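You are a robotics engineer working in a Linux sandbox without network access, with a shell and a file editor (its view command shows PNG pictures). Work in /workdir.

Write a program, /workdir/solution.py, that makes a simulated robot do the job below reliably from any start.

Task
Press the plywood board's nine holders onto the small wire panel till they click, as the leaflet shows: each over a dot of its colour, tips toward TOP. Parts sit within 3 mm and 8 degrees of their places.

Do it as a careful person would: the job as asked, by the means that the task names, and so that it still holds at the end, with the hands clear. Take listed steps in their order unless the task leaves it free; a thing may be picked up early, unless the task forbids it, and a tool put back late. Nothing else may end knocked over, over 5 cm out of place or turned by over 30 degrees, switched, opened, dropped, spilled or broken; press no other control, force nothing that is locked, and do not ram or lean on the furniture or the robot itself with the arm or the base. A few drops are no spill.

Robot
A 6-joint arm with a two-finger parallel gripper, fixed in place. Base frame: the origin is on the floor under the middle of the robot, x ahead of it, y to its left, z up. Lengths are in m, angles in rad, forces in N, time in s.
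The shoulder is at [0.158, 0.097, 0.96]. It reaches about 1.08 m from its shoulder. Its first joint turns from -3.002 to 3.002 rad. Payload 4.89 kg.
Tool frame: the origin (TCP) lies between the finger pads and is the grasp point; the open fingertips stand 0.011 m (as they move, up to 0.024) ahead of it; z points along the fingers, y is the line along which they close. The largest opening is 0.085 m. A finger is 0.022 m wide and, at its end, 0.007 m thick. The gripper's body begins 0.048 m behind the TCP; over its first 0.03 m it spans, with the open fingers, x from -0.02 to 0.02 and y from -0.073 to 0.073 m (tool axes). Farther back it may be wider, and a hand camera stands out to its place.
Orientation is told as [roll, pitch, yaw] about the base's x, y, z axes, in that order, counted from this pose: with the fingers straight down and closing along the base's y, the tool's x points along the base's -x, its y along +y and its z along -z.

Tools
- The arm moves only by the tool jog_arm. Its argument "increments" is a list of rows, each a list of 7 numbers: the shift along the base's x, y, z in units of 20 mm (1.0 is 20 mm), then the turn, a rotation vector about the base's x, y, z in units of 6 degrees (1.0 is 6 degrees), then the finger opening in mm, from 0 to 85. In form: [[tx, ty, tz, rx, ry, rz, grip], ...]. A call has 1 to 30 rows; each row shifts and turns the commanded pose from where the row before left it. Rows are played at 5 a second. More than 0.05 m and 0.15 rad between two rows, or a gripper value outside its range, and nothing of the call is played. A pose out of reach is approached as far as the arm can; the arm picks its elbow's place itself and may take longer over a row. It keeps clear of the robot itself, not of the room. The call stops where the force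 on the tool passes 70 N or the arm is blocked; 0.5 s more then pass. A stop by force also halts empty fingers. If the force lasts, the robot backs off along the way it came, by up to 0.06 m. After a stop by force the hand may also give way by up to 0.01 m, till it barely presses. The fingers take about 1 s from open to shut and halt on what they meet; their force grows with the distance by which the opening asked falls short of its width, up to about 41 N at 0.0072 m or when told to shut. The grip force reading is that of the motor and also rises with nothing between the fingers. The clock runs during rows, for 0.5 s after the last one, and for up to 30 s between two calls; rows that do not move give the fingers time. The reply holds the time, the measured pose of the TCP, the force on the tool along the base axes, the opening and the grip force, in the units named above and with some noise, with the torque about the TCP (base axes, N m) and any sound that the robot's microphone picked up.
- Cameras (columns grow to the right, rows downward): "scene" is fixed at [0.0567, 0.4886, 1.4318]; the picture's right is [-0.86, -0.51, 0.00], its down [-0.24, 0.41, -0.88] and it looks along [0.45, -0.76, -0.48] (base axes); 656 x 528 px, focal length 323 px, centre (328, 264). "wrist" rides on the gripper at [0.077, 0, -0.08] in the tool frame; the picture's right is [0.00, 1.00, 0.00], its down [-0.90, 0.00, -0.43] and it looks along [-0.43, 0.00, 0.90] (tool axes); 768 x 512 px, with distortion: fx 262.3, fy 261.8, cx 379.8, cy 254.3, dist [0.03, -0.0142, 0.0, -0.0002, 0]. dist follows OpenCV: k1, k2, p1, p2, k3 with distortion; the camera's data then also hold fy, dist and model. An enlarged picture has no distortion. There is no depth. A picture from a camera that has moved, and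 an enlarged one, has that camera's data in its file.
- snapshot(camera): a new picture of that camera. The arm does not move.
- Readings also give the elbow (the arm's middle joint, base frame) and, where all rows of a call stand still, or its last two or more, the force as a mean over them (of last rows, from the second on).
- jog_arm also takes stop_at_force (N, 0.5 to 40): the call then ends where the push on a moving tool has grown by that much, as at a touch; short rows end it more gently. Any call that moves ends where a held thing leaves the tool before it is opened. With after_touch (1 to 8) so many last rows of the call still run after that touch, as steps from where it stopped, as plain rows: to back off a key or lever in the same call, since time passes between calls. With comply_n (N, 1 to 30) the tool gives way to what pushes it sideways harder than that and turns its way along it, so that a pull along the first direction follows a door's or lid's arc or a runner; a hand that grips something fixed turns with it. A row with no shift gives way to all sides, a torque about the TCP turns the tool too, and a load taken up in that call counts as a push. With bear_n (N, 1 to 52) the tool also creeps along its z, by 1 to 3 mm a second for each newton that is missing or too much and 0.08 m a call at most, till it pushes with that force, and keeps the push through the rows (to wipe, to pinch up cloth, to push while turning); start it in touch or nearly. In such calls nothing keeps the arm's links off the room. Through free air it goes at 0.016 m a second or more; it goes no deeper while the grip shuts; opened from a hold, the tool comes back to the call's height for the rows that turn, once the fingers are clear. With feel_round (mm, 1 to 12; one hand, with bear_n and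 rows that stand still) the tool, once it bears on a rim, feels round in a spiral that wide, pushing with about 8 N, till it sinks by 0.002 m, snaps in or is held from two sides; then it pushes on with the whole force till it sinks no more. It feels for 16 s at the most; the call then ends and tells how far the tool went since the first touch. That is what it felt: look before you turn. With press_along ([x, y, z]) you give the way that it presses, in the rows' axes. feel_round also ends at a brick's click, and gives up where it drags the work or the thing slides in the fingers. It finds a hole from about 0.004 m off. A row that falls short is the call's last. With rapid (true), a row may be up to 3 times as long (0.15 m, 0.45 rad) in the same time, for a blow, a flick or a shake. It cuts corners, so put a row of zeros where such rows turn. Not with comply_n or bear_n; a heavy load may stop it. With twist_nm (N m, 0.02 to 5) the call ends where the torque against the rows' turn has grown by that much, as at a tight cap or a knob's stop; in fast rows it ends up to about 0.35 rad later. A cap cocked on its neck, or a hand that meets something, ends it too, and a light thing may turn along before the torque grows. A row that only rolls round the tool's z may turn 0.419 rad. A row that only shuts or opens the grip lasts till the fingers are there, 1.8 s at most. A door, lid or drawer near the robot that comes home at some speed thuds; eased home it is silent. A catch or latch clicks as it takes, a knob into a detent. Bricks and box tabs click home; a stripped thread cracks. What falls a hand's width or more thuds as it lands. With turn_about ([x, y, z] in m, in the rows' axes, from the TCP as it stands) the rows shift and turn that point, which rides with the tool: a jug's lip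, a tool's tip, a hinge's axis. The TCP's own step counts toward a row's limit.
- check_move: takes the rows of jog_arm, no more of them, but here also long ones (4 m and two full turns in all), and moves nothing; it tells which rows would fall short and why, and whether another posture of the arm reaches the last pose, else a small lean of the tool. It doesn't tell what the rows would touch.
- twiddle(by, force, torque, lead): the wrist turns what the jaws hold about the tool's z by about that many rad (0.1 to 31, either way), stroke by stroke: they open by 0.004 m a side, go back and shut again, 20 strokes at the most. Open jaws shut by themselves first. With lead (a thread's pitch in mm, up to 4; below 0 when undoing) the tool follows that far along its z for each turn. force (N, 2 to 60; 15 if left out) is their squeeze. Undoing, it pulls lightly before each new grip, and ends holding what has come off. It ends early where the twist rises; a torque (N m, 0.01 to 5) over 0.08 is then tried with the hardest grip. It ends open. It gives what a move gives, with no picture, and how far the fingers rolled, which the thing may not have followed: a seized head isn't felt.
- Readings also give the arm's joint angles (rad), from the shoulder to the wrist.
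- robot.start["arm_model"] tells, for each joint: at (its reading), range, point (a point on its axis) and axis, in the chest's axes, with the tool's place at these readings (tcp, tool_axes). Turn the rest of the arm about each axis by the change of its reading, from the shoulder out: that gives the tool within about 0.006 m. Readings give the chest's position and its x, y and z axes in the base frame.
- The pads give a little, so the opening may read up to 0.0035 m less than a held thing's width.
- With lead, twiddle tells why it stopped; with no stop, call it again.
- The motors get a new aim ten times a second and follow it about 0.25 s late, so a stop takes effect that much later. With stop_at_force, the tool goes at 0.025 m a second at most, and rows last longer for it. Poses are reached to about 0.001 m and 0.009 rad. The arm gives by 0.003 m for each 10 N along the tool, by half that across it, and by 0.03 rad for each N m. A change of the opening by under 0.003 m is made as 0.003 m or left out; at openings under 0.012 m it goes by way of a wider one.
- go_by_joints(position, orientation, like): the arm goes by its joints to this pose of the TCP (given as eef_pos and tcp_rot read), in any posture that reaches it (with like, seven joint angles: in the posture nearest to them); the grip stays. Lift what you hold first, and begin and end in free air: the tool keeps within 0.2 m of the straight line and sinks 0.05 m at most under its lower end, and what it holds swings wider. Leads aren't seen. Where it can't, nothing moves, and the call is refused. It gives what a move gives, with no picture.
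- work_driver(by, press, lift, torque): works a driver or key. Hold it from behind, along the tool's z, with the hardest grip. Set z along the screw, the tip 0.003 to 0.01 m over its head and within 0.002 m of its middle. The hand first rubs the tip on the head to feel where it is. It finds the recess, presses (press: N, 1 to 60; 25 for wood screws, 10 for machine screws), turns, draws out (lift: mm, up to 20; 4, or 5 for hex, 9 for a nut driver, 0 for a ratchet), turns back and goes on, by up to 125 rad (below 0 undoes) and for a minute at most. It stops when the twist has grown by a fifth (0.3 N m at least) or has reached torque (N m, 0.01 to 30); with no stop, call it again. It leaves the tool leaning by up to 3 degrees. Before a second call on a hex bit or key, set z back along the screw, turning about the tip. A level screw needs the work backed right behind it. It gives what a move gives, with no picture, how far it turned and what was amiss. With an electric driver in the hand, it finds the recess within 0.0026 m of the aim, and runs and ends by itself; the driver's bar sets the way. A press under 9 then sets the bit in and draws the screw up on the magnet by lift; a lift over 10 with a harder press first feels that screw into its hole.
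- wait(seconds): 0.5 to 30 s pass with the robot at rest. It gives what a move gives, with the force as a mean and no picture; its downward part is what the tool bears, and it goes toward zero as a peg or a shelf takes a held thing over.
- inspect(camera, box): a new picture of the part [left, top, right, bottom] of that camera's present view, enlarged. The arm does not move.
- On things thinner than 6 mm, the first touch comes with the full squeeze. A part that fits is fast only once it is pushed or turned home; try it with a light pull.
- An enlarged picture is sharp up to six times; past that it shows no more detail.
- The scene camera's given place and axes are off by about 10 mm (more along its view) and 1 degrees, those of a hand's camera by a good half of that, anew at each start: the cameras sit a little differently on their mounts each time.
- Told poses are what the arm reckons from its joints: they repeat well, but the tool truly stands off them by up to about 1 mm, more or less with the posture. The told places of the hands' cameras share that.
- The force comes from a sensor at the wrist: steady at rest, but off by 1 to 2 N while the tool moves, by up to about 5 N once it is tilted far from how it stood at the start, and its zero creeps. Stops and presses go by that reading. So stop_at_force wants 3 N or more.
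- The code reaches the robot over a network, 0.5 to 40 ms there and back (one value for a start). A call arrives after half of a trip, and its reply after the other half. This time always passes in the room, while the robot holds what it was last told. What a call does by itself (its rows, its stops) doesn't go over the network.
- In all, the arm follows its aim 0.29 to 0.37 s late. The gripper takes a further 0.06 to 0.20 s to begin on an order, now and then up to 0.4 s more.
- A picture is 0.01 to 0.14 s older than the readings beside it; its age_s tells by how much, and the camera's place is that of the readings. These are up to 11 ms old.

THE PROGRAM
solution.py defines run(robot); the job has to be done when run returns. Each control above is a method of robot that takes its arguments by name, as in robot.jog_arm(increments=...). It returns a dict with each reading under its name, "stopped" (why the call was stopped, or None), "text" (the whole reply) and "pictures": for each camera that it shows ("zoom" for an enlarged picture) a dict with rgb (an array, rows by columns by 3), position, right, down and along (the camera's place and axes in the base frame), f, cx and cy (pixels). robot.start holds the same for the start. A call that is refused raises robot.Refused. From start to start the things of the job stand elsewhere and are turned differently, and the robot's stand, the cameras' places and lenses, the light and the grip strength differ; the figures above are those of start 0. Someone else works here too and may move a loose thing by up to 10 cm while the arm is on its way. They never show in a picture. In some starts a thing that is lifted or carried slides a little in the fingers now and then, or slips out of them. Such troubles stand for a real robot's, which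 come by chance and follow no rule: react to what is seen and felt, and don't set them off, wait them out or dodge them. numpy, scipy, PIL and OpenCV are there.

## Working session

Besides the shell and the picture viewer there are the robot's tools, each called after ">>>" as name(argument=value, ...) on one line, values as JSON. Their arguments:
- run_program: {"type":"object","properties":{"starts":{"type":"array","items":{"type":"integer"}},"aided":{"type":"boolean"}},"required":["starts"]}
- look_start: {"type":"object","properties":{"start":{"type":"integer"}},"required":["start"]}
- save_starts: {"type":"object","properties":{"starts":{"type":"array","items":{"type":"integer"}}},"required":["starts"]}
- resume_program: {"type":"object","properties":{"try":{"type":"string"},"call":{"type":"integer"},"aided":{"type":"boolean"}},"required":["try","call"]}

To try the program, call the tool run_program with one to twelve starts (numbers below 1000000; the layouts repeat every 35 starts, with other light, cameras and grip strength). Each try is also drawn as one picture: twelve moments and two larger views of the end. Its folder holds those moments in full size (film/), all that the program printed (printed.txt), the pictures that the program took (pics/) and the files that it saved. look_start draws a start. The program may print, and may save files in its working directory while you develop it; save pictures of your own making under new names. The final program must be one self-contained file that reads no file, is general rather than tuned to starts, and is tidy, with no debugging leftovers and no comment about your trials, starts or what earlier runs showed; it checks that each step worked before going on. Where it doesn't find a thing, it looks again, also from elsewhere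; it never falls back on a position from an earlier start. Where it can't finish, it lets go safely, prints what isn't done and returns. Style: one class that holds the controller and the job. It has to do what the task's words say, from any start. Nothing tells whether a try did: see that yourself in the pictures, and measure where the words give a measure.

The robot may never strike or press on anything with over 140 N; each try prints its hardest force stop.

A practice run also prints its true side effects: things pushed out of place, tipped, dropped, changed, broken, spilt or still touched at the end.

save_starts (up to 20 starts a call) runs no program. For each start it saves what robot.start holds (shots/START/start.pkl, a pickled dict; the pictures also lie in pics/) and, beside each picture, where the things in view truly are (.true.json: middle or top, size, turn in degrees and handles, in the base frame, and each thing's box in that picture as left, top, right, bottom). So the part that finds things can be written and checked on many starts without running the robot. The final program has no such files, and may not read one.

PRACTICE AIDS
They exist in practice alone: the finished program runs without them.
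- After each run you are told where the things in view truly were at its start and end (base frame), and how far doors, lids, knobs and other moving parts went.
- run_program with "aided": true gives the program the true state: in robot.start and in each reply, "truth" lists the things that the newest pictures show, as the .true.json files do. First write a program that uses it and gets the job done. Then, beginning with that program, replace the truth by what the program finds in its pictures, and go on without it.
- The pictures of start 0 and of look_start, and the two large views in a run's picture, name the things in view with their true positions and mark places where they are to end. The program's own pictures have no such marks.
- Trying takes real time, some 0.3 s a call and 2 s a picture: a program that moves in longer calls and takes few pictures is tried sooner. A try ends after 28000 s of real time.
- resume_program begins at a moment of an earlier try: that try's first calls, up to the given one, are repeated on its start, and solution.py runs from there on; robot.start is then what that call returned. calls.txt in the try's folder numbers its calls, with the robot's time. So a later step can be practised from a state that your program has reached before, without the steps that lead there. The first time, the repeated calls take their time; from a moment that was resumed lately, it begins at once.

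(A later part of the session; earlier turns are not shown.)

```bash
cd /workdir; cat dev/src/0*.py dev/src/10_geometry.py dev/src/20_shapes.py dev/src/30_hand.py dev/src/40_pictures.py 2>/dev/null
```

```text
"""Press the nine holders onto the wire panel, in the leaflet's order.

The hand camera finds the panel by its printed dots, which also calibrate the camera's mount.
Each holder is located by fitting its shape to several views.  A holder that lies on its side is
taken with a leaning hand and stood up on the board, then taken from above, pressed onto its wire
crossing until it clicks, and checked with a light pull and a look.

Poses are 4x4 matrices in the robot's base frame.  The board's frame has its origin on the plywood
under the panel's middle, y toward TOP and z up.  A holder's frame has its origin between the ends
of its legs, y toward its tips and z away from the legs.
"""
from functools import cache
from itertools import combinations, cycle
from types import SimpleNamespace as Record

import cv2
import numpy as np
from scipy import ndimage
from scipy.optimize import least_squares
from scipy.spatial import ConvexHull
from scipy.spatial.transform import Rotation

MM = 0.001
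DEG = np.pi / 180
UP = np.array([0.0, 0.0, 1.0])

# The leaflet's steps: the holder's colour and its wire crossing, in cells from the panel's middle.
LEAFLET = [("black", -3, 1), ("orange", -1, 1), ("green", 1, 1), ("green", 3, 1),
           ("blue", -2, 0), ("blue", 2, 0), ("white", -3, -1), ("white", 0, -1), ("white", 3, -1)]
NAMES = {"black": "caliper sleeve", "orange": "pliers fork", "green": "long clip hook",
         "blue": "pen loop", "white": "short clip hook"}
PITCH = 36.5 * MM
DOTS = np.array([[column * PITCH, row * PITCH, 0.0] for _, column, row in LEAFLET])
DOT_RADIUS = 13.5 * MM
BOARD_THICKNESS = 9 * MM
SEAT_HEIGHT = 2.2 * MM
SEARCH_AREA = np.array([[-0.43, -0.15], [0.43, 0.23]])
DESK_FRONT = -0.125
HOVER = 35 * MM
FINGER_ROOM = 9 * MM
PRESS_LIMIT = 55.0


# ---------------------------------------------------------------- geometry

def unit(v):
    return v / (np.linalg.norm(v, axis=-1, keepdims=True) + 1e-12)


def dot(a, b):
    return (a * b).sum(-1)


def frame(position=(0.0, 0.0, 0.0), axes=np.eye(3)):
    """Pose(s) from position(s) and rotation matrices."""
    position, axes = np.asarray(position, float), np.asarray(axes, float)
    pose = np.zeros(np.broadcast_shapes(position.shape[:-1], axes.shape[:-2]) + (4, 4))
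    pose[..., :3, :3], pose[..., :3, 3], pose[..., 3, 3] = axes, position, 1.0
    return pose


def turn(vector):
    """Rotation matrices of rotation vectors."""
    vector = np.asarray(vector, float)
    return Rotation.from_rotvec(vector.reshape(-1, 3)).as_matrix().reshape(vector.shape + (3,))


def spin(angle):
    """Pose(s) turned about z."""
    return frame(axes=turn(np.multiply.outer(angle, UP)))


def inverse(pose):
    axes = np.swapaxes(pose[..., :3, :3], -1, -2)
    return frame(-(axes @ pose[..., :3, 3:])[..., 0], axes)


def apply(pose, points):
    """Points (n, 3) moved by each pose."""
    return points @ np.swapaxes(pose[..., :3, :3], -1, -2) + pose[..., None, :3, 3]


def shifted(pose, offset):
    return frame(offset) @ pose


def difference(a, b):
    """The shift and the rotation vector that take pose a to pose b."""
    return b[:3, 3] - a[:3, 3], Rotation.from_matrix(b[:3, :3] @ a[:3, :3].T).as_rotvec()


def grid(*axes):
    """All combinations of the given coordinates, one per row."""
    return np.stack(np.meshgrid(*axes, indexing="ij"), -1).reshape(-1, len(axes))


def box(x0, x1, y0, y1, z0, z1):
    """The lowest and the highest corner of a box that is given in mm."""
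    return np.sort(np.array([[x0, y0, z0], [x1, y1, z1]]) * MM, axis=0)


def corners(bounds):
    return grid(*bounds.T)


def skin(bounds, step):
    """Points on the surface of a box, at most a step apart."""
    points = grid(*[np.linspace(a, b, int(np.ceil((b - a) / step)) + 1) for a, b in bounds.T])
    return points[((points == bounds[0]) | (points == bounds[1])).any(1)]


def board_boxes():
    """The plywood with its rim and name plate; the panel's brackets and frame; the wires."""
    wood = [box(-300, 300, -96, 104, -9, 0), box(-300, 300, -96, -90, 0, 4),
            box(-300, 300, 98, 104, 0, 4), box(-300, -294, -96, 104, 0, 4),
            box(294, 300, -96, 104, 0, 4), box(-290, -170, 92, 98, 0, 24)]
    border = []
    for a in (-1, 1):
        border += [box(-149, 149, 70 * a, 76 * a, 7, 13), box(143 * a, 149 * a, -76, 76, 7, 13),
                   box(-12, 12, 76 * a, 82.5 * a, 0, 12), box(149 * a, 155.5 * a, -12, 12, 0, 12)]
        border += [box(133 * a, 155.5 * a, 60 * b, 82.5 * b, 0, 12) for b in (-1, 1)]
    wires = [box(x - 1.5, x + 1.5, -73, 73, 7, 10) for x in np.arange(-3, 4) * PITCH / MM]
    wires += [box(-146, 146, y - 1.5, y + 1.5, 10, 13) for y in np.arange(-1, 2) * PITCH / MM]
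    return wood, border, wires


WOOD, BORDER, WIRES = board_boxes()



# ---------------------------------------------------------------- the holders' shapes

def holder_pieces(colour):
    """The convex pieces of a holder, each as its corner points."""
    leg = np.vstack([corners(box(1.85, 9, 1.85, 9, 2, 10)), corners(box(2.85, 8, 2.85, 8, 0, 0))[::2]])
    pieces = [leg * [a, b, 1] for a in (-1, 1) for b in (-1, 1)]
    boxes = [box(-9, 9, -9, 9, 10, 15)]
    if colour == "black":
        boxes += [box(9.5 * a, 12 * a, -9, 9, 15, 22) for a in (-1, 1)] + [box(-12, 12, -9, 9, 22, 25)]
    elif colour == "orange":
        boxes += [box(-14, 14, -6, 6, 15, 18)]
        for a in (-1, 1):
            boxes += [box(8 * a, 14 * a, -6, -1, 18, 45), box(8 * a, 14 * a, -1, 9, 41, 45)]
    elif colour == "blue":
        for k in range(16):
            radius, y, angle = grid([6.55, 9.7], [-7, 7], np.array([k - 0.5, k + 0.5]) * np.pi / 8).T
            pieces.append(np.stack([radius * np.cos(angle), y, 23.5 + radius * np.sin(angle)], -1) * MM)
    else:
        top = 57 if colour == "green" else 33
        boxes += [box(-4.5, 4.5, -6, -1, 15, top), box(-4.5, 4.5, -1, 9, top - 4, top)]
    return pieces + [corners(b) for b in boxes]


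def face_planes(piece):
    """The planes of a convex piece's faces, repeated to make ten."""
    planes = ConvexHull(piece).equations
    distinct = np.unique(np.round(planes * [1, 1, 1, 100], 4) + 0.0, axis=0, return_index=True)[1]
    return np.resize(planes[distinct], (10, 4))


def inside(planes, points):
    """Which points lie in any of the convex pieces with these planes."""
    return np.any([(points @ faces[:, :3].T + faces[:, 3] < 1e-6).all(-1) for faces in planes], axis=0)


def blocked(planes, points, eye):
    """Which points are hidden from the eye by the convex pieces with these planes."""
    normals, offsets = planes[..., :3].reshape(-1, 3).T, planes[..., 3].ravel()
    size = (len(points), *planes.shape[:2])
    rate = ((eye - points) @ normals).reshape(size)
    reach = -(points @ normals + offsets + 0.04 * MM).reshape(size) / np.where(rate == 0, 1e-12, rate)
    enter, leave = np.where(rate < 0, reach, 0).max(2), np.where(rate >= 0, reach, 1).min(2)
    return (enter < leave).any(1)


def creases(pieces, planes):
    """Points along the edges at which the surface bends sharply, and the edges' directions."""
    points, directions = [], []
    for piece, faces in zip(pieces, planes):
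        touching = abs(piece @ faces[:, :3].T + faces[:, 3]) < 1e-7
        for a, b in combinations(range(len(piece)), 2):
            if len(np.unique(faces[touching[a] & touching[b]], axis=0)) > 1:
                count = max(1, round(np.linalg.norm(piece[b] - piece[a]) / (1.3 * MM)))
                points += list(piece[a] + np.outer((np.arange(count) + 0.5) / count, piece[b] - piece[a]))
                directions += [unit(piece[b] - piece[a])] * count
    points, directions = np.array(points), np.array(directions)
    across = unit(np.cross(directions, [0.3, 0.5, 0.8]))
    solid = np.mean([inside(planes, points + 0.1 * MM * (np.cos(a) * across + np.sin(a) * np.cross(directions, across)))
                     for a in np.arange(36) * 10 * DEG], axis=0)
    sharp = (abs(solid - 0.5) > 0.1) & (solid < 0.9)
    return points[sharp], directions[sharp]


def spread_out(points, count):
    """Some of the points, as far from each other as can be."""
    chosen, distance = [], np.linalg.norm(points - points.mean(0), axis=1)
    for _ in range(count):
        chosen.append(points[distance.argmax()])
        distance = np.minimum(distance, np.linalg.norm(points - chosen[-1], axis=1))
    return np.array(chosen)


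def side_rests(hull, weight_centre):
    """The poses in which a holder lies on each of its four sides, with its top end toward x."""
    normals, offsets = hull.equations[:, :3], hull.equations[:, 3]
    rests = []
    for side in turn(np.outer(np.arange(4) * np.pi / 2, UP))[:, 0]:
        face = np.argmin(-(normals @ weight_centre + offsets) / np.maximum(normals @ side, 1e-9))
        across = unit(np.cross(UP, normals[face]))
        rests.append(frame(-offsets[face] * UP, [np.cross(normals[face], across), across, -normals[face]]))
    return rests


@cache
def holder_shape(colour):
    """All that is needed to see a holder and to keep clear of it."""
    pieces = holder_pieces(colour)
    planes = np.array([face_planes(piece) for piece in pieces])
    edges, directions = creases(pieces, planes)
    vertices = np.vstack(pieces)
    ticks = [np.arange(-15, 15, 0.5), np.arange(-10, 10, 0.5), np.arange(-1, 58, 0.5)]
    cells = (grid(*ticks) + 0.25) * MM
    solid = inside(planes, cells).reshape([len(t) for t in ticks])
    hull, weight_centre = ConvexHull(vertices), cells[solid.ravel()].mean(0)
    return Record(pieces=pieces, planes=planes, edges=edges, directions=directions,
                  probes=spread_out(edges, 48), corners=vertices[hull.vertices],
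                  surface=cells[(solid & ~ndimage.binary_erosion(solid)).ravel()],
                  weight_centre=weight_centre, middle=UP * vertices[:, 2].max() / 2,
                  height=vertices[:, 2].max(), symmetric=colour in ("black", "blue"),
                  rests=[np.eye(4), *side_rests(hull, weight_centre)])

# ---------------------------------------------------------------- the hand and the arm

PAD_HALF_WIDTH = 11 * MM
PAD_LENGTH = 37.5 * MM
WIDE_OPEN = 85 * MM
HAND_DOWN = np.diag([-1.0, 1.0, -1.0])


def tip_reach(opening):
    """How far the fingertips stand ahead of the TCP: they swing on links of 57.5 mm."""
    return np.sqrt((57.5 * MM) ** 2 - (opening / 2 - 5.5 * MM) ** 2) - 33 * MM


# A finger's boxes have y counted from its pad's face and z from its tip.
FINGER_BOXES = [box(-11, 11, 0, 7.5, -38, 0), box(-8, 8, 7, 14.5, -38, -10)]
LINK_BOXES = [box(-14, 14, 2, 34, -52, -36), box(-19.5, 19.5, 2, 14, -66, -38)]
BODY_BOXES = [box(-20, 20, -73, 73, -80, -48), box(-55, -30, -14, 14, -110, -62),
              box(58, 97, -18, 18, -108, -66), box(35, 60, -8, 8, -118, -90)]
FINGER_POINTS = np.vstack([skin(FINGER_BOXES[0], 2.8 * MM), skin(FINGER_BOXES[1], 4 * MM)])
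TIP_POINTS = skin(box(-11, 11, 0, 7.5, 0, 0), 7.5 * MM)
LINK_POINTS = np.vstack([skin(b, 8 * MM) for b in LINK_BOXES])
BODY_POINTS = np.vstack(
    [skin(b, 14 * MM) for b in BODY_BOXES]
    + [[0.04 * np.cos(a), 0.04 * np.sin(a), -z]
       for a, z in grid(np.arange(16) * np.pi / 8, np.arange(0.08, 0.2, 0.015))])


def on_both_fingers(points, opening):
    """Points of a finger, in the tool's frame, for both fingers at each opening."""
    opening = np.asarray(opening, float)
    right = points + np.stack([0 * opening, opening / 2, tip_reach(opening)], -1)[..., None, :]
    return np.concatenate([right, right * [1, -1, 1]], -2)


def arm_measures(start):
    """Link lengths and joint ranges of the six-joint arm, from the model that it tells."""
    model = start["arm_model"]
    point, across = np.array(model["point"]), np.array(model["axis"][1])

    def length(a, b):
        return np.linalg.norm(np.cross(point[b] - point[a], across))

    to_tcp = np.array(model["tcp"]) - point[5]
    return Record(shoulder=point[0] + start["chest position"], upper=length(1, 3), fore=length(3, 4),
                  side=dot(point[5] - point[0], across), wrist=abs(dot(to_tcp, model["axis"][5])),
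                  hand=abs(dot(to_tcp, model["axis"][6])),
                  ranges=np.array(model["range"])[[0, 1, 3, 4, 5, 6]])


def posture(arm, pose, spare=0.1):
    """The elbow-up posture for each tool pose: is it in reach, its angles, points along the arm.

    The angles are the arm's heading, the wrist's pitch and sideways swing, and the hand's roll.
    A pose counts as in reach if the joints have some range to spare.
    """
    x, z = pose[..., :3, 0], pose[..., :3, 2]
    centre = pose[..., :3, 3] - arm.hand * z - arm.shoulder
    spread = np.maximum(np.hypot(centre[..., 0], centre[..., 1]), arm.side)
    heading = np.arctan2(centre[..., 1], centre[..., 0]) - np.arcsin(arm.side / spread)
    ahead = np.stack([np.cos(heading), np.sin(heading), 0 * heading], -1)
    left = np.cross(UP, ahead)
    link = unit(np.cross(z, left))
    wrist = centre - arm.wrist * link
    out, high = dot(wrist, ahead), wrist[..., 2]
    bend = (out ** 2 + high ** 2 - arm.upper ** 2 - arm.fore ** 2) / (2 * arm.upper * arm.fore)
    bend = np.arccos(np.clip(bend, -1, 1))
    lift = np.arctan2(out, high) - np.arctan2(arm.fore * np.sin(bend), arm.upper + arm.fore * np.cos(bend))
    pitch = np.arctan2(-link[..., 2], dot(link, ahead))
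    swing = np.arccos(np.clip(dot(z, left), -1, 1))
    roll = np.arctan2(-dot(x, np.cross(z, link)), -dot(x, link))
    joints = np.stack([heading, lift, bend, lift + bend - pitch, swing, roll], -1)
    reachable = (np.minimum(joints - arm.ranges[:, 0], arm.ranges[:, 1] - joints) > 0.03 + spare).all(-1)
    reachable &= (bend > 0.16 + spare) & (np.sin(swing) > 0.33 + spare) & (spread > 0.29 + spare / 5)
    elbow = arm.upper * (ahead * np.sin(lift)[..., None] + UP * np.cos(lift)[..., None])
    fore_end = wrist - arm.side * left
    points = [centre + 0.04 * z, centre - 0.02 * z, wrist + 0.04 * link, wrist - 0.02 * link,
              wrist - 0.06 * left, fore_end - 0.02 * left]
    points += [fore_end + share * (elbow - fore_end) for share in np.arange(1, 9) / 8]
    return reachable, np.stack([heading, pitch, swing, roll], -1), np.stack(points, -2) + arm.shoulder


def glide(arm, start, goal, step, turn_step):
    """Poses on the straight way from start to goal, the hand turning as its joints allow."""
    first, last = posture(arm, np.stack([start, goal]))[1]
    way = goal[:3, 3] - start[:3, 3]
    for count in range(max(1, int(np.ceil(np.linalg.norm(way) / step))), 500):
        share = np.linspace(0, 1, count + 1)[:, None]
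        heading, pitch, swing, roll = (first + share * (last - first)).T[..., None]
        ahead = np.concatenate([np.cos(heading), np.sin(heading), 0 * heading], -1)
        left = np.cross(UP, ahead)
        link = ahead * np.cos(pitch) - UP * np.sin(pitch)
        z = np.cross(left, link) * np.sin(swing) + left * np.cos(swing)
        x = -link * np.cos(roll) - np.cross(z, link) * np.sin(roll)
        axes = np.stack([x, np.cross(z, x), z], -1)
        if (1 + 2 * np.cos(turn_step) <= (axes[1:] * axes[:-1]).sum((1, 2))).all():
            break
    return frame(start[:3, 3] + share * way, axes)[1:]


# ---------------------------------------------------------------- what is in the way

def height_field(points, area, cell):
    """The highest point in each cell of an area of the board's frame; at least the desk."""
    size = np.round((area[1] - area[0]) / cell).astype(int)
    heights = np.full(size, -BOARD_THICKNESS, np.float32)
    index = np.floor((points[:, :2] - area[0]) / cell).astype(int)
    inside = ((index >= 0) & (index < size)).all(1)
    np.maximum.at(heights, tuple(index[inside].T), points[inside, 2].astype(np.float32))
    return Record(heights=heights, origin=area[0], cell=cell)


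def padded(field, radius, squash=1.0):
    """The heights at which the middle of a ball, flattened by a factor, rests on the field."""
    steps = np.arange(-int(radius / field.cell + 0.5), int(radius / field.cell + 0.5) + 1) * field.cell
    gap = np.maximum(np.hypot(*np.meshgrid(steps, steps)) - field.cell / 2, 0)
    ball = np.sqrt(np.maximum(radius ** 2 - gap ** 2, 0))
    heights = ndimage.grey_dilation(field.heights, footprint=gap < radius, structure=squash * ball)
    return Record(heights=heights, origin=field.origin, cell=field.cell)


def headroom(field, points):
    """How far points of the board's frame stand above the field."""
    index = ((points[..., :2] - field.origin) / field.cell).astype(int)
    index = np.clip(index, 0, np.array(field.heights.shape) - 1)
    return points[..., 2] - field.heights[index[..., 0], index[..., 1]]


def relief(points):
    """Padded height fields for the fingers (three margins), their links, the hand and the arm."""
    near = height_field(points, NEAR_AREA, MM)
    whole = np.array([[-1.0, -0.5], [1.0, 0.7]])
    return Record(bare=near, fingers=[padded(near, r * MM, 0.6) for r in (0.9, 1.8, 3.2)],
                  links=padded(height_field(points, whole, 2.5 * MM), 5 * MM),
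                  body=padded(height_field(points, whole, 5 * MM), 11 * MM),
                  arm=padded(height_field(points, whole, 12 * MM), 60 * MM))


BOARD_POINTS = np.vstack([grid(np.arange(a[0], b[0], 0.9 * MM), np.arange(a[1], b[1], 0.9 * MM), b[2:])
                          for a, b in WOOD + BORDER + WIRES])
NEAR_AREA = np.array([[-0.5, -0.25], [0.5, 0.3]])
BARE_BOARD = height_field(BOARD_POINTS, NEAR_AREA, MM)

# ---------------------------------------------------------------- pictures

def project(view, points):
    """Pixels (column, row) and depths of points."""
    local = (points - view.pose[:3, 3]) @ view.pose[:3, :3]
    depth = np.maximum(local[..., 2:], 1e-3)
    return local[..., :2] / depth * view.focal + view.centre, depth[..., 0]


def rays(view, pixels):
    """Directions through pixels, scaled to a depth of one."""
    flat = (pixels - view.centre) / view.focal
    return np.concatenate([flat, np.ones_like(flat[..., :1])], -1) @ view.pose[:3, :3].T


def within(view, pixels, margin=0):
    return ((pixels >= margin) & (pixels <= np.array(view.rgb.shape[1::-1]) - 1 - margin)).all(-1)


def sample(image, pixels):
    """The image's values at pixels of any arrangement, interpolated."""
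    flat = pixels.reshape(-1, 2).astype(np.float32)
    table = np.resize(flat, (len(flat) // 1024 + 1, 1024, 2))
    values = cv2.remap(image, table, None, cv2.INTER_LINEAR, borderMode=cv2.BORDER_REPLICATE)
    return values.reshape(-1, *image.shape[2:])[:len(flat)].reshape(pixels.shape[:-1] + image.shape[2:])


def blurred(image, sigma):
    return cv2.GaussianBlur(image.astype(np.float32), (0, 0), sigma)


def find_panel(view):
    """The board's pose from the leaflet's pattern of coloured dots, or None."""
    red, green, blue = np.moveaxis(np.log(blurred(view.rgb, 0.7) + 15), -1, 0)
    masks = {"green": green - np.maximum(red, blue) > 0.13,
             "blue": (blue - red > 0.35) & (blue - green > 0.1),
             "orange": (red - green > 0.27) & (red - blue > 0.75)}
    brightness = blurred(green, 1.0)
    names = [step[0] for step in LEAFLET]
    over_dot = DOTS[:, None] + grid(*[np.array([-8, -4, 4, 8]) * MM] * 2, [0.0])
    beside_dot = DOTS[:, None] + grid([-PITCH / 2, PITCH / 2], [-PITCH / 2, PITCH / 2], [0.0])
    best, found = 4.5, None
    for colour in ("blue", "green"):
        first, second = DOTS[[name == colour for name in names]]
        spots = []
        for sigma in (1.5, 3.5):
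            _, _, stats, middles = cv2.connectedComponentsWithStats(np.uint8(blurred(masks[colour], sigma) > 0.25))
            spots += list(middles[1:][np.argsort(-stats[1:, cv2.CC_STAT_AREA])[:15]])
        ways = [way / -way[2] for way in rays(view, np.reshape(spots, (-1, 2))) if way[2] < -0.2]
        for a, b in ((a, b) for a in ways for b in ways):
            height = np.linalg.norm(second - first) / (np.linalg.norm(b - a) + 1e-9)
            if not 0.1 < height < 0.75:
                continue
            board = frame(view.pose[:3, 3] + height * a) @ spin(np.arctan2(*(b - a)[1::-1])) @ frame(-first)
            pixels = project(view, apply(board, over_dot))[0]
            sheet = np.median(sample(brightness, project(view, apply(board, beside_dot))[0]), axis=1)
            lighter = np.median(sample(brightness, pixels), axis=1) - sheet
            score = 0.0
            for k in np.flatnonzero(within(view, pixels).all(1)):
                columns, rows = np.round(pixels[k]).astype(int).T
                if names[k] in masks:
                    score += min(1.0, 2.5 * masks[names[k]][rows, columns].mean())
                else:
                    score += 0.5 * (lighter[k] > 0.02 if names[k] == "white" else lighter[k] < -0.1)
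            if score > best:
                best, found = score, board
    return found


def dot_centres(view, board):
    """The dots that the view shows near where the board's pose puts them: places and pixels."""
    angles = np.arange(72) * np.pi / 36
    spokes = np.stack([np.cos(angles), np.sin(angles), 0 * angles], -1)
    radii = np.arange(5, 19, 0.1) * MM
    shifts = grid(*[np.arange(-4, 4.1, 0.25) * MM] * 2, [0.0])
    image, places, pixels = blurred(view.rgb, 0.6), [], []
    for place in DOTS:
        along = project(view, apply(board, place + spokes[:, None] * radii[:, None]))[0]
        if not within(view, along).all():
            continue
        colours = sample(image, along)
        contrast = unit(np.median(colours[:, :40], axis=(0, 1)) - np.median(colours[:, -10:], axis=(0, 1)))
        drop = -ndimage.gaussian_filter1d(colours @ contrast, 2.0, axis=1, order=1)
        rim = spokes * radii[40 + drop[:, 40:].argmax(1), None]
        miss = np.linalg.norm(rim - shifts[:, None], axis=-1) - DOT_RADIUS
        guess = shifts[np.exp(-(miss / (0.5 * MM)) ** 2).sum(1).argmax()]
        circle = least_squares(lambda c: (np.linalg.norm(rim[:, :2] - c[:2], axis=1) - c[2]) / MM,
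                               [guess[0], guess[1], DOT_RADIUS], loss="cauchy", f_scale=0.15, x_scale=MM)
        on_rim = abs(circle.fun) < 0.3
        if on_rim.mean() > 0.4 and np.linalg.norm(spokes[on_rim].mean(0)) < 0.4:
            places.append(place)
            pixels.append(project(view, apply(board, place[None] + [*circle.x[:2], 0.0]))[0][0])
    return np.reshape(places, (-1, 3)), np.reshape(pixels, (-1, 2))


def calibrate(sightings, board):
    """The camera's offset on its mount and the level board's pose, from (view, places, pixels)."""
    def poses(x):
        return frame(x[:3], turn(x[3:6])), shifted(board, x[6:9]) @ spin(x[9])

    def misses(x):
        offset, moved = poses(x)
        rows = [x[:3] / (16 * MM), x[3:6] / (1.3 * DEG)]
        for view, places, pixels in sightings:
            trial = Record(pose=view.told @ offset, focal=view.focal, centre=view.centre)
            rows.append((project(trial, apply(moved, places))[0] - pixels).ravel())
        return np.concatenate(rows)

    fit = least_squares(misses, np.zeros(10), loss="soft_l1", f_scale=0.4, x_scale=MM)
    return *poses(fit.x), np.median(abs(fit.fun[6:]))
```

```bash
cd /workdir; cat dev/src/50_seeing.py dev/src/60_grips.py
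```

```text
# ---------------------------------------------------------------- finding the holders

def sections(boxes):
    """The corners of boxes, cut into lengths of at most 50 mm."""
    pieces = []
    for low, high in boxes:
        counts = np.ceil((high - low) / (50 * MM))
        pieces += [corners(low + np.array([k, k + 1]) * (high - low) / counts) for k in grid(*map(np.arange, counts))]
    return np.array(pieces)


RIM_PIECES, BORDER_PIECES, WIRE_PIECES = sections(WOOD[1:]), sections(BORDER), sections(WIRES)
PLYWOOD_PIECES, SHEET_PIECES = sections(WOOD[:1]), sections([box(-149, 149, -76, 76, 0, 1)])
DOT_PIECES = DOTS[:, None] + DOT_RADIUS * turn(np.outer(np.arange(16) * np.pi / 8, UP))[:, 0]
FIXTURE_PLANES = np.array([face_planes(corners(b)) for b in WOOD + BORDER])


def paint(view, pose, pieces, grow=0):
    """The pixels that convex pieces cover, and those up to `grow` pixels away."""
    mask = np.zeros(view.rgb.shape[:2], np.uint8)
    for piece in pieces:
        pixels, depth = project(view, apply(pose, piece))
        if depth.min() > 5 * MM:
            cv2.fillConvexPoly(mask, cv2.convexHull(np.int32(pixels * 16)), 1, shift=4)
    return cv2.dilate(mask, np.ones((2 * round(grow) + 1,) * 2, np.uint8)) > 0


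def tints(rgb):
    """For each pixel its lightness, its red over green and its green over blue, as logarithms."""
    red, green, blue = np.moveaxis(np.log(blurred(rgb, 0.8) + 12), -1, 0)
    return np.stack([(red + green + blue) / 3, red - green, green - blue], -1)


def wood_tint(views, board):
    """The tint of the plywood beside the panel."""
    places = apply(board, grid(np.r_[-0.29:-0.16:0.008, 0.165:0.29:0.008], np.r_[-0.085:0.09:0.008], [0.0]))
    seen = [(view, project(view, places)[0]) for view in views]
    return np.median(np.vstack([sample(tints(view.rgb), pixels[within(view, pixels)]) for view, pixels in seen]), axis=0)


def sort_pixels(view, board, wood):
    """Give the view masks of the wood, of each holder's colour and of the things whose places are known."""
    light, red, yellow = np.moveaxis(tints(view.rgb) - wood, -1, 0)
    fingers = [on_both_fingers(corners(b), view.gap).reshape(2, 8, 3) for b in FINGER_BOXES + LINK_BOXES]
    view.hand = paint(view, view.tool, [*np.vstack(fingers), *sections(BODY_BOXES[:1])], view.focal / 130)
    woody = (abs(red) < 0.2) & (yellow > -0.13) & (yellow < 0.45) & ~view.hand
    light -= np.median(light[woody]) if woody.mean() > 0.03 else 0.0
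    grey = (red < 0.03) & (red > -0.3) & (yellow < -0.15) & (red + yellow > -0.75)
    view.light = light
    view.colours = {"orange": (red + 0.12 * light > 0.18) & (yellow > 0.15), "green": (red < -0.35) & (yellow > 0.05),
                    "blue": (red < -0.35) & (yellow < -0.45), "white": grey & (light > -0.8)}
    coloured = view.colours["orange"] | view.colours["green"] | view.colours["blue"]
    view.colours["black"] = (grey & (light < -0.55)) | ((light < -1.55) & ~coloured)
    view.wood = woody & (light > -1.15)
    view.tawny = red + 0.5 * yellow + 0.15 * light > 0.08
    view.scale = view.focal / (view.pose[2, 3] - board[2, 3]) * MM
    view.rim, view.plywood = paint(view, board, RIM_PIECES), paint(view, board, PLYWOOD_PIECES)
    view.border, view.sheet = paint(view, board, BORDER_PIECES, view.scale), paint(view, board, SHEET_PIECES)
    view.wires = paint(view, board, WIRE_PIECES, 0.6 * view.scale)
    view.dots = {colour: paint(view, board, DOT_PIECES[[step[0] == colour for step in LEAFLET]], view.scale)
                 for colour in NAMES}
    view.tone = blurred(np.sqrt(view.rgb + 8.0), 1.0)


def evidence(view, colour, known, off_board=False):
    """For each pixel: 1 if it shows a loose holder of this colour, -1 if there is none, else 0."""
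    shown = view.colours[colour] & ~view.dots[colour]
    empty = view.wood & ~(view.plywood if off_board else view.rim) & ~view.rim
    if colour == "orange":
        empty &= ~view.tawny
    if colour in ("white", "black"):
        shown &= ~view.border
    if colour == "white":
        shown &= ~view.sheet & ~view.wires
    else:
        empty |= view.sheet & view.colours["white"] & ~view.border
    unclear = view.hand.copy()
    for holder in known:
        unclear |= paint(view, holder.pose, holder.shape.pieces, 0.3 * view.scale)
    mirrored = (view.light < -0.4) & view.wood & (colour == "black")
    return np.select([unclear, shown, empty & mirrored, empty], [0, 1, -0.2, -1]).astype(np.float32)


def likely_places(views, maps, board, area):
    """Places in an area of the board's frame where the views agree on a patch of a holder's size."""
    cell = 2.5 * MM
    xs, ys = (np.arange(low, high, cell) for low, high in area.T)
    points = apply(board, grid(xs, ys, np.arange(-3, 28, 6) * MM))
    votes = []
    for view, marks in zip(views, maps):
        pixels = project(view, points)[0]
        votes.append(sample(marks, pixels) * within(view, pixels))
    yes, no = np.maximum(votes, 0).sum(0), np.maximum(np.negative(votes), 0).sum(0)
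    solid = ((yes > 1.5) & (no < 0.25 * yes)).reshape(len(xs), len(ys), -1)
    depth = np.minimum(solid.sum(2), 3) / 3
    patch = ndimage.uniform_filter(depth, 6) - ndimage.uniform_filter(depth, 22)
    peaks = np.argwhere((patch == ndimage.maximum_filter(patch, 9)) & (patch > 0.15))
    places = []
    for i, j in sorted(peaks, key=lambda peak: -patch[tuple(peak)]):
        near = solid[max(i - 2, 0):i + 3, max(j - 2, 0):j + 3].sum((0, 1)) + 1e-3
        place = np.array([xs[i], ys[j], np.average(np.arange(-3, 28, 6) * MM, weights=near)])
        if all(np.linalg.norm(place - other) > 12 * MM for other in places):
            places.append(place)
    return apply(board, np.reshape(places, (-1, 3)))


def leverage(view, points, pixels, normals, centre):
    """How far points move along normals in the picture when a body shifts and turns about its centre."""
    outward = dot(normals, pixels - view.centre)[..., None] / view.focal
    pull = np.concatenate([normals, -outward], -1) @ view.pose[:3, :3].T
    return np.concatenate([pull, np.cross(points - centre, pull)], -1)


def nudged(pose, centre, step):
    """The pose(s) shifted by step[:3] and turned by step[3:6] about the centre."""
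    return frame(centre + step[..., :3], turn(step[..., 3:6])) @ frame(-centre) @ pose


def middle_of(shape, pose):
    return pose[:3, :3] @ shape.middle + pose[:3, 3]


def apart(shape, first, second):
    """How far a holder's corners lie from each other in two poses, at most."""
    return abs(apply(first, shape.corners) - apply(second, shape.corners)).max()


def trial_poses(shape, place):
    """Poses all round a place: lying on any side, propped up, upright and upside down."""
    lying = Rotation.from_euler("zyz", grid(np.arange(0, 360, 45), [70, 90, 110], np.arange(0, 360, 40)), True)
    standing = Rotation.from_euler("zyz", grid([0], [0, 180], np.arange(0, 360, 30)), True)
    axes = np.concatenate([lying.as_matrix(), standing.as_matrix()])
    return np.concatenate([frame(place - axes @ anchor, axes) for anchor in (shape.weight_centre, 8 * MM * UP)])


def squeeze_in(shape, poses, views, maps, keep):
    """Move the poses till the holder lies within its colour in all views; return those that fit best."""
    fields = []
    for marks in maps:
        barred, unshown = (cv2.distanceTransform(np.uint8(mask), cv2.DIST_L2, 5) for mask in (marks < -0.5, marks <= 0))
        distance = blurred(0.7 * np.minimum(barred, 200) + 0.3 * np.minimum(unshown, 200), 1.0)
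        fields.append(np.dstack([distance, *np.gradient(distance)[::-1]]))
    for round_ in range(15):
        points, centre = apply(poses, shape.probes), apply(poses, shape.middle[None])
        curvature, slope, cost = np.diag([1, 1, 1, 2e-4, 2e-4, 2e-4]) * 0.5, 0.0, 0.0
        for view, field in zip(views, fields):
            pixels, depth = project(view, points)
            values = sample(field, pixels) * within(view, pixels)[..., None]
            miss = values[..., 0] * depth / view.focal
            rows = leverage(view, points, pixels, values[..., 1:], centre)
            weighted = np.swapaxes(rows / (1 + (miss[..., None] / (4 * MM)) ** 2), 1, 2)
            curvature, slope = curvature + weighted @ rows, slope + weighted @ miss[..., None]
            cost += np.minimum(miss, 3 * MM).mean(1)
        poses = nudged(poses, centre[:, 0], -1.3 * np.linalg.solve(curvature, slope)[..., 0])
        poses = poses[np.argsort(cost)[:max(keep, int(len(poses) * (1 if round_ < 3 else 0.8)))]]
    return poses


def distinct(shape, poses, count):
    """The first few poses that differ from each other."""
    poses, chosen = np.array(poses), []
    while len(poses) and len(chosen) < count:
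        chosen.append(poses[0])
        twins = apply(poses[0] @ spin(np.array([0, np.pi * shape.symmetric])), shape.probes)
        poses = poses[abs(apply(poses, shape.probes)[:, None] - twins).max((2, 3)).min(1) > 4 * MM]
    return chosen


def edge_search(view, points, directions, reach, offset):
    """Look across predicted edges: their pixels and normals, the way to the best edge near, and strengths."""
    pixels, depth = project(view, points)
    along = unit(project(view, points + 0.1 * MM * directions)[0] - pixels)
    normals = along[:, ::-1] * [1, -1]
    pixel_size = depth.mean() / view.focal
    count = int(2 * reach / pixel_size) + 2
    steps = np.arange(-count, count + 1) / 2
    line = (pixels + offset / pixel_size)[:, None] + normals[:, None] * steps[:, None]
    profile = sum(sample(view.tone, line + k * along[:, None]) for k in (-1.5, 0, 1.5)) / 3
    strength = 2 * np.linalg.norm(np.gradient(profile, axis=1), axis=2)
    peak = (strength[:, 1:-1] >= strength[:, :-2]) & (strength[:, 1:-1] >= strength[:, 2:])
    merit = strength[:, 1:-1] * peak * np.exp(-(steps[1:-1] * pixel_size / reach) ** 2)
    best = merit.argmax(1)
    return pixels, normals, steps[1:-1][best] * pixel_size, merit[np.arange(len(best)), best]


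def visible_edges(shape, pose, view, board, others):
    """Points on the holder's edges that the view can show, and the edges' directions."""
    eye = view.pose[:3, 3]
    own_eye = apply(inverse(pose), eye[None])[0]
    seen = ~blocked(shape.planes, shape.edges, own_eye) & (abs(shape.directions @ unit(own_eye)) < 0.95)
    points, directions = apply(pose, shape.edges[seen]), shape.directions[seen] @ pose[:3, :3].T
    pixels = project(view, points)[0]
    seen = within(view, pixels, 4) & (sample(np.uint8(view.hand), pixels) == 0)
    for planes, place in [(FIXTURE_PLANES, shifted(board, -MM * UP))] + [(o.shape.planes, o.pose) for o in others]:
        seen &= ~blocked(planes, apply(inverse(place), points), apply(inverse(place), eye[None])[0])
    return points[seen], directions[seen]


def snap_to_edges(shape, pose, views, board, others, reaches, stiffness=np.zeros((6, 6))):
    """Refine a pose on the edges in the views; also return the share of its edges that they show.

    The stiffness ties the pose to where it began.  Of several views each may be a little off.
    """
    size = 6 + 2 * len(views)
    prior = np.diag(np.r_[np.zeros(6), np.full(size - 6, 3.0 if len(views) > 1 else 1e6)])
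    prior[:6, :6] = stiffness
    damping = np.diag(np.r_[0.05, 0.05, 0.05, 1e-5, 1e-5, 1e-5, np.zeros(size - 6)])
    moved, support = np.zeros(size), 0.0
    for reach in reaches:
        centre, rows, misses, strengths = middle_of(shape, pose), [], [], []
        for k, view in enumerate(views):
            points, directions = visible_edges(shape, pose, view, board, others)
            if len(points) > 10:
                own = slice(6 + 2 * k, 8 + 2 * k)
                pixels, normals, miss, strength = edge_search(view, points, directions, reach, moved[own])
                row = np.zeros((len(points), size))
                row[:, :6], row[:, own] = leverage(view, points, pixels, normals, centre), normals
                rows.append(row), misses.append(miss), strengths.append(np.minimum(strength / 0.5, 1))
        if not rows:
            return pose, 0.0
        rows, misses, strengths, step = np.vstack(rows), np.hstack(misses), np.hstack(strengths), np.zeros(size)
        for _ in range(4):
            weighted = rows.T * strengths / (1 + ((misses - rows @ step) / (reach / 3)) ** 2)
            step = np.linalg.solve(weighted @ rows + prior + damping, weighted @ misses - prior @ moved)
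        pose, moved = nudged(pose, centre, step), moved + step
        support = np.mean(strengths * np.exp(-((misses - rows @ step) / (0.6 * MM)) ** 2))
    return pose, support


def overlap(shape, pose, views, maps):
    """How well the holder's outline matches its colour's patches: 1 if perfectly."""
    gain = area = 0.0
    for view, marks in zip(views, maps):
        covered = paint(view, pose, shape.pieces)
        width = 2 * round(1.2 * view.scale) + 1
        around = (cv2.dilate(np.uint8(covered), np.ones((2 * width + 1,) * 2, np.uint8)) > 0) & ~ndimage.binary_fill_holes(covered)
        gain += (marks[covered].sum() - np.maximum(marks[around], 0).sum()) / view.scale ** 2
        area += (0.3 * covered.sum() + 0.7 * abs(marks[covered]).sum()) / view.scale ** 2
    return gain / (area + 1e-6)


def off_the_ground(shape, pose, board):
    """A penalty for a pose that floats above the board and the desk, or sinks into them."""
    gap = headroom(BARE_BOARD, apply(inverse(board) @ pose, shape.edges))
    return float(np.clip((max(gap.min(), -np.percentile(gap, 4)) - 1.5 * MM) / (20 * MM), 0, 0.25))


def cropped(view, place, radius):
    """The part of a view around a place."""
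    pixel, depth = project(view, place)
    low, high = (np.maximum(pixel + sign * radius * view.focal / depth, 0).astype(int) for sign in (-1, 1))
    window = np.s_[low[1]:high[1], low[0]:high[0]]

    def cut(value):
        if isinstance(value, dict):
            return {key: cut(item) for key, item in value.items()}
        return value[window] if np.shape(value)[:2] == view.rgb.shape[:2] else value

    return Record(**{**cut(vars(view)), "centre": view.centre - low})


def on_plywood(board, place):
    return bool((abs(apply(inverse(board), place[None])[0, :2] - [0.0, 0.004]) < [0.294, 0.094]).all())


def fit_holder(colour, place, views, board, known):
    """The holder of this colour that best explains the views around a place."""
    shape = holder_shape(colour)
    views = [cropped(view, place, shape.height + 12 * MM) for view in views if within(view, project(view, place)[0], 8)]
    others = [h for h in known if np.linalg.norm(h.pose[:3, 3] - place) < 0.11]
    maps = [evidence(view, colour, others, not on_plywood(board, place)) for view in views]
    best = np.argsort([-(marks > 0).sum() / view.scale for view, marks in zip(views, maps)])[:4]
    views, maps = [views[k] for k in best], [maps[k] for k in best]
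    if len(views) < 2:
        return None
    poses = distinct(shape, squeeze_in(shape, trial_poses(shape, place), views, maps, 250), 40)
    poses.sort(key=lambda pose: off_the_ground(shape, pose, board) - overlap(shape, pose, views, maps))
    turned = squeeze_in(shape, poses[0] @ spin(np.arange(1, 4) * np.pi / 2), views, maps, 3)
    fits = []
    for pose in distinct(shape, [*poses[:7], *turned], 10):
        pose, support = snap_to_edges(shape, pose, views, board, others, np.array([2.5, 2.0, 1.5, 1.1, 0.9]) * MM)
        fits.append(Record(colour=colour, shape=shape, pose=pose, support=support, overlap=overlap(shape, pose, views, maps)))
    for fit in fits:
        fit.score = fit.support + fit.overlap - off_the_ground(shape, fit.pose, board)
    return max(fits, key=lambda fit: fit.score)


def distance_to(holder, place):
    return np.linalg.norm(apply(holder.pose, holder.shape.edges) - place, axis=1).min()


def find_holders(views, board, area, known):
    """The holders that the views show in an area of the board's frame, and doubtful ones."""
    found, doubtful = [], []
    for colour in ("green", "orange", "blue", "white", "black"):
        maps = [evidence(view, colour, known + found) for view in views]
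        for place in likely_places(views, maps, board, area)[:10]:
            if all(distance_to(holder, place) > 7 * MM for holder in found if holder.colour == colour):
                fit = fit_holder(colour, place, views, board, known + found)
                if fit:
                    (found if fit.score > 1.2 or (fit.support > 0.75 and fit.score > 0.9) else doubtful).append(fit)
    return found, doubtful


# ---------------------------------------------------------------- measuring in a single view

def tied(direction):
    """A stiffness that keeps a pose from moving along a direction which one view can't judge."""
    stiffness = np.diag([0.05, 0.05, 0.05, 4e-4, 4e-4, 4e-4])
    stiffness[:3, :3] += 8 * np.outer(direction, direction)
    return stiffness


def sight(view, board, holder, pose, others, slides=None, direction=None):
    """Where a view shows a holder that is expected at a pose, or moved from there by one of some slides."""
    shape, centre = holder.shape, middle_of(holder.shape, pose)
    ray = unit(centre - view.pose[:3, 3])
    if slides is None:
        across = unit(np.cross(ray, view.pose[:3, :2].T))
        slides = np.pad(grid([-MM, 0, MM], [-MM, 0, MM]) @ across, ((0, 0), (0, 3)))
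    stiffness = tied(ray if direction is None else direction)
    fits = [snap_to_edges(shape, start, [view], board, others, np.array([1.2, 0.9, 0.7]) * MM, stiffness)
            for start in nudged(pose, centre, slides)]
    marks = evidence(view, holder.colour, others, True)
    fits = [Record(pose=pose, support=support, score=support + 0.5 * overlap(shape, pose, [view], [marks]))
            for pose, support in sorted(fits, key=lambda fit: -fit[1])[:8]]
    return max(fits, key=lambda fit: fit.score)


def sight_in_hand(view, board, holder):
    """Where a view shows the held holder, which may have slid and turned between the pads."""
    expected = view.tool @ holder.in_hand
    x, y, z = view.tool[:3, :3].T
    best = sight(view, board, holder, expected, [])
    for angles, doubt in (([0], 0.06), (np.arange(-28, 29, 4) * DEG, 0.12)):
        if best.support < 0.88 - doubt:
            shift, angle = grid(np.arange(-6, 16, 1.5) * MM, angles).T
            slid = sight(view, board, holder, expected, [], np.hstack([np.outer(shift, z), np.outer(angle, y)]), x)
            best = slid if slid.score > best.score + doubt else best
    return best


def sight_wires(view, board, holders, crossing):
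    """The board's pose as the wires around a crossing show it, and how clearly they show."""
    along_x = grid(np.arange(-140, 141, 2.5) * MM, np.arange(-1, 2) * PITCH, [11.5 * MM])
    along_y = grid(np.arange(-3, 4) * PITCH, np.arange(-68, 69, 2.5) * MM, [8.5 * MM])
    middles, directions = np.vstack([along_x, along_y]), np.repeat(np.eye(3)[:2], [len(along_x), len(along_y)], 0)
    aside = 1.5 * MM * unit(np.cross(directions, apply(inverse(board), view.pose[None, :3, 3]) - middles))
    wires = Record(edges=np.vstack([middles + aside, middles - aside]), directions=np.vstack([directions] * 2),
                   planes=FIXTURE_PLANES, middle=crossing + 10 * MM * UP)
    stiffness = np.diag([0.05, 0.05, 0.5, 10.0, 10.0, 1e-3])
    return max((snap_to_edges(wires, shifted(board, shift), [view], board, holders, np.array([1.2, 0.8, 0.6]) * MM, stiffness)
                for shift in grid(*[np.arange(-2, 3, 2) * MM] * 2, [0.0])), key=lambda fit: fit[1])


# ---------------------------------------------------------------- the other things on the desk

def beside_board(points, margin):
    """Which points of the board's frame lie behind the board or beyond its ends."""
    return ((abs(points[:, 0]) > 0.3 + margin) | (points[:, 1] > 0.104 + margin)) & (points[:, 1] > -0.1)


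def tall_things(views, board):
    """Points on tall things, in the board's frame, from three views taken side by side."""
    eye = views[0].pose[:3, 3]
    right = unit(views[2].pose[:3, 3] - eye)
    down = unit(np.cross(views[0].pose[:3, 2], right))
    level = Record(pose=frame(eye, np.stack([right, down, np.cross(right, down)], -1)),
                   focal=views[0].focal, centre=views[0].centre)
    ways = rays(level, np.dstack(np.indices(views[0].rgb.shape[:2])[::-1]))
    images = [sample(view.rgb, project(view, view.pose[:3, 3] + ways)[0]) for view in views]
    matcher = cv2.StereoSGBM_create(0, 96, 5, P1=600, P2=4800, disp12MaxDiff=1, uniquenessRatio=15,
                                    speckleWindowSize=400, speckleRange=1, mode=cv2.STEREO_SGBM_MODE_HH)
    rough, fine = (level.focal * np.linalg.norm(views[k].pose[:3, 3] - eye)
                   / np.maximum(matcher.compute(images[0], images[k]) / 16, 1) for k in (1, 2))
    agreed = ndimage.binary_opening((abs(rough - fine) < 0.05 * fine) & (fine < 1.0), iterations=2)
    points = apply(inverse(board), eye + ways[agreed] * fine[agreed, None])
    return points[(points[:, 2] > 35 * MM) & beside_board(points, 25 * MM)]


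def low_things(views, board, holders):
    """Points, in the board's frame, on top of the space around it through which no view shows wood."""
    free = []
    for view in views:
        mask = view.wood | view.plywood | view.rim
        for holder in holders:
            mask |= paint(view, holder.pose, holder.shape.pieces, 3 * view.scale)
        free.append(np.float32(mask & ~view.hand))
    columns = grid(np.arange(-0.45, 0.45, MM), np.arange(-0.1, 0.25, MM), [-7 * MM])
    columns, tops = columns[beside_board(columns, 4 * MM)], []
    for level in range(8):
        seen = clear = 0
        for view, mask in zip(views, free):
            pixels = project(view, apply(board, columns))[0]
            shown = within(view, pixels) & (sample(np.uint8(view.hand), pixels) == 0)
            seen, clear = seen + shown, clear + shown * sample(mask, pixels)
        columns, solid = columns + 4 * MM * UP, (seen >= 2) & (clear < 0.5)
        tops.append(columns[solid])
        columns = columns[solid | (level < 3)]  # the lowest levels may overhang, as a scale's plate does
    return np.vstack(tops)


# ---------------------------------------------------------------- ways to hold a holder

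def thickness_map(shape, axis):
    """Cells of the holder's outline seen along an axis, and where its material begins and ends there."""
    points = np.vstack([shape.surface, skin(box(-7.75, 7.75, -7.75, 7.75, 0.25, 10), 0.5 * MM),
                        skin(box(-8.75, 8.75, -8.75, 8.75, 2.25, 10), 0.5 * MM)])
    keys, index = np.unique(np.floor(points / MM) * (np.arange(3) != axis), axis=0, return_inverse=True)
    low, high = np.full(len(keys), np.inf), np.full(len(keys), -np.inf)
    np.minimum.at(low, index.ravel(), points[:, axis] - 0.25 * MM)
    np.maximum.at(high, index.ravel(), points[:, axis] + 0.25 * MM)
    return (keys + 0.5) * MM * (np.arange(3) != axis), low, high


@cache
def grip_table(colour):
    """Every grip on two opposite faces: the tool's pose in the holder's frame, the width, a mark up to 1."""
    shape, poses, widths, marks = holder_shape(colour), [], [], []
    for axis, closing in enumerate(np.eye(3)):
        cells, low, high = thickness_map(shape, axis)
        for angle in np.arange(0, 360, 5) * DEG:
            z = turn(closing * angle) @ np.roll(closing, 1)
            x = np.cross(closing, z)
            tips = grid(np.arange(-30, 31) * 2.5 * MM, (cells @ z).min() + np.r_[3:22, 22:60:1.5] * MM)
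            tips = tips[(tips[:, 0] > (cells @ x).min() - 8 * MM) & (tips[:, 0] < (cells @ x).max() + 8 * MM)
                        & (tips[:, 1] < (cells @ z).max() + 2 * MM)]
            aside, ahead = cells @ x - tips[:, :1], cells @ z - tips[:, 1:]
            swept = (abs(aside) < PAD_HALF_WIDTH + 1.2 * MM) & (ahead < 1.2 * MM)
            swept |= (abs(aside) < 21 * MM) & (ahead < -34 * MM)
            begin, end = np.where(swept, low, 1).min(1, keepdims=True), np.where(swept, high, -1).max(1, keepdims=True)
            touch = ((abs(aside) < PAD_HALF_WIDTH - 0.5 * MM) & (ahead < -0.7 * MM) & (ahead > -30 * MM)
                     & (low < begin + 0.3 * MM) & (high > end - 0.3 * MM)).astype(float)
            area = np.maximum(touch.sum(1), 1)
            flat = np.stack([cells @ x, cells @ z], -1)
            mean = touch @ flat / area[:, None]
            moments = (touch @ (flat[:, :, None] * flat[:, None]).reshape(-1, 4) / area[:, None]).reshape(-1, 2, 2)
            narrow = np.sqrt(abs(np.linalg.eigvalsh(moments - mean[:, :, None] * mean[:, None])[:, 0]))
            mark = np.sqrt(np.minimum(area / 150, 1)) * np.minimum(narrow / (2.4 * MM), 1)
            mark *= 1 - abs(mean[:, 0] - tips[:, 0]) / (25 * MM)
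            width, good = (end - begin)[:, 0], mark > 0.15
            place = (tips[good, :1] * x + (tips[good, 1] - tip_reach(width[good]))[:, None] * z
                     + (begin + end)[good] / 2 * closing)
            for sign in (1, -1):
                poses.append(frame(place, np.stack([sign * x, sign * closing, z], -1)))
                widths.append(width[good]), marks.append(mark[good])
    return Record(poses=np.concatenate(poses), widths=np.concatenate(widths), marks=np.concatenate(marks))


def hand_height(poses, opening):
    """How far the hand stays above the plane z = 0 at each pose, less the room that its parts want."""
    upward = poses[:, 2, :3] * [1, 0, 1] - abs(poses[:, 2, :3]) * [0, 1, 0]
    fingers = upward[:, 1] * opening / 2 + upward[:, 2] * tip_reach(opening)
    heights = [(upward @ np.vstack([corners(b) for b in boxes]).T).min(1) + offset - room * MM
               for boxes, offset, room in ((FINGER_BOXES, fingers, 2), (LINK_BOXES, fingers, 5), (BODY_BOXES, 0, 11))]
    return poses[:, 2, 3] + np.min(heights, axis=0)


def lean(poses):
    """The angle between the tool's axis and straight down."""
    return np.arccos(np.clip(-poses[..., 2, 2], -1, 1))


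def backed_off(poses, distance):
    return poses @ frame(-distance * UP)


def free_spots(terrain):
    """Places on the plywood beside the panel, in the board's frame, and how much room each has."""
    room = ndimage.distance_transform_edt(terrain.bare.heights < 5 * MM) * terrain.bare.cell
    spots = grid(np.r_[-0.27:-0.175:0.01, 0.18:0.275:0.01], np.r_[-0.066:0.075:0.01], [0.0])
    index = ((spots[:, :2] - terrain.bare.origin) / terrain.bare.cell).astype(int)
    return spots, room[index[:, 0], index[:, 1]]
```

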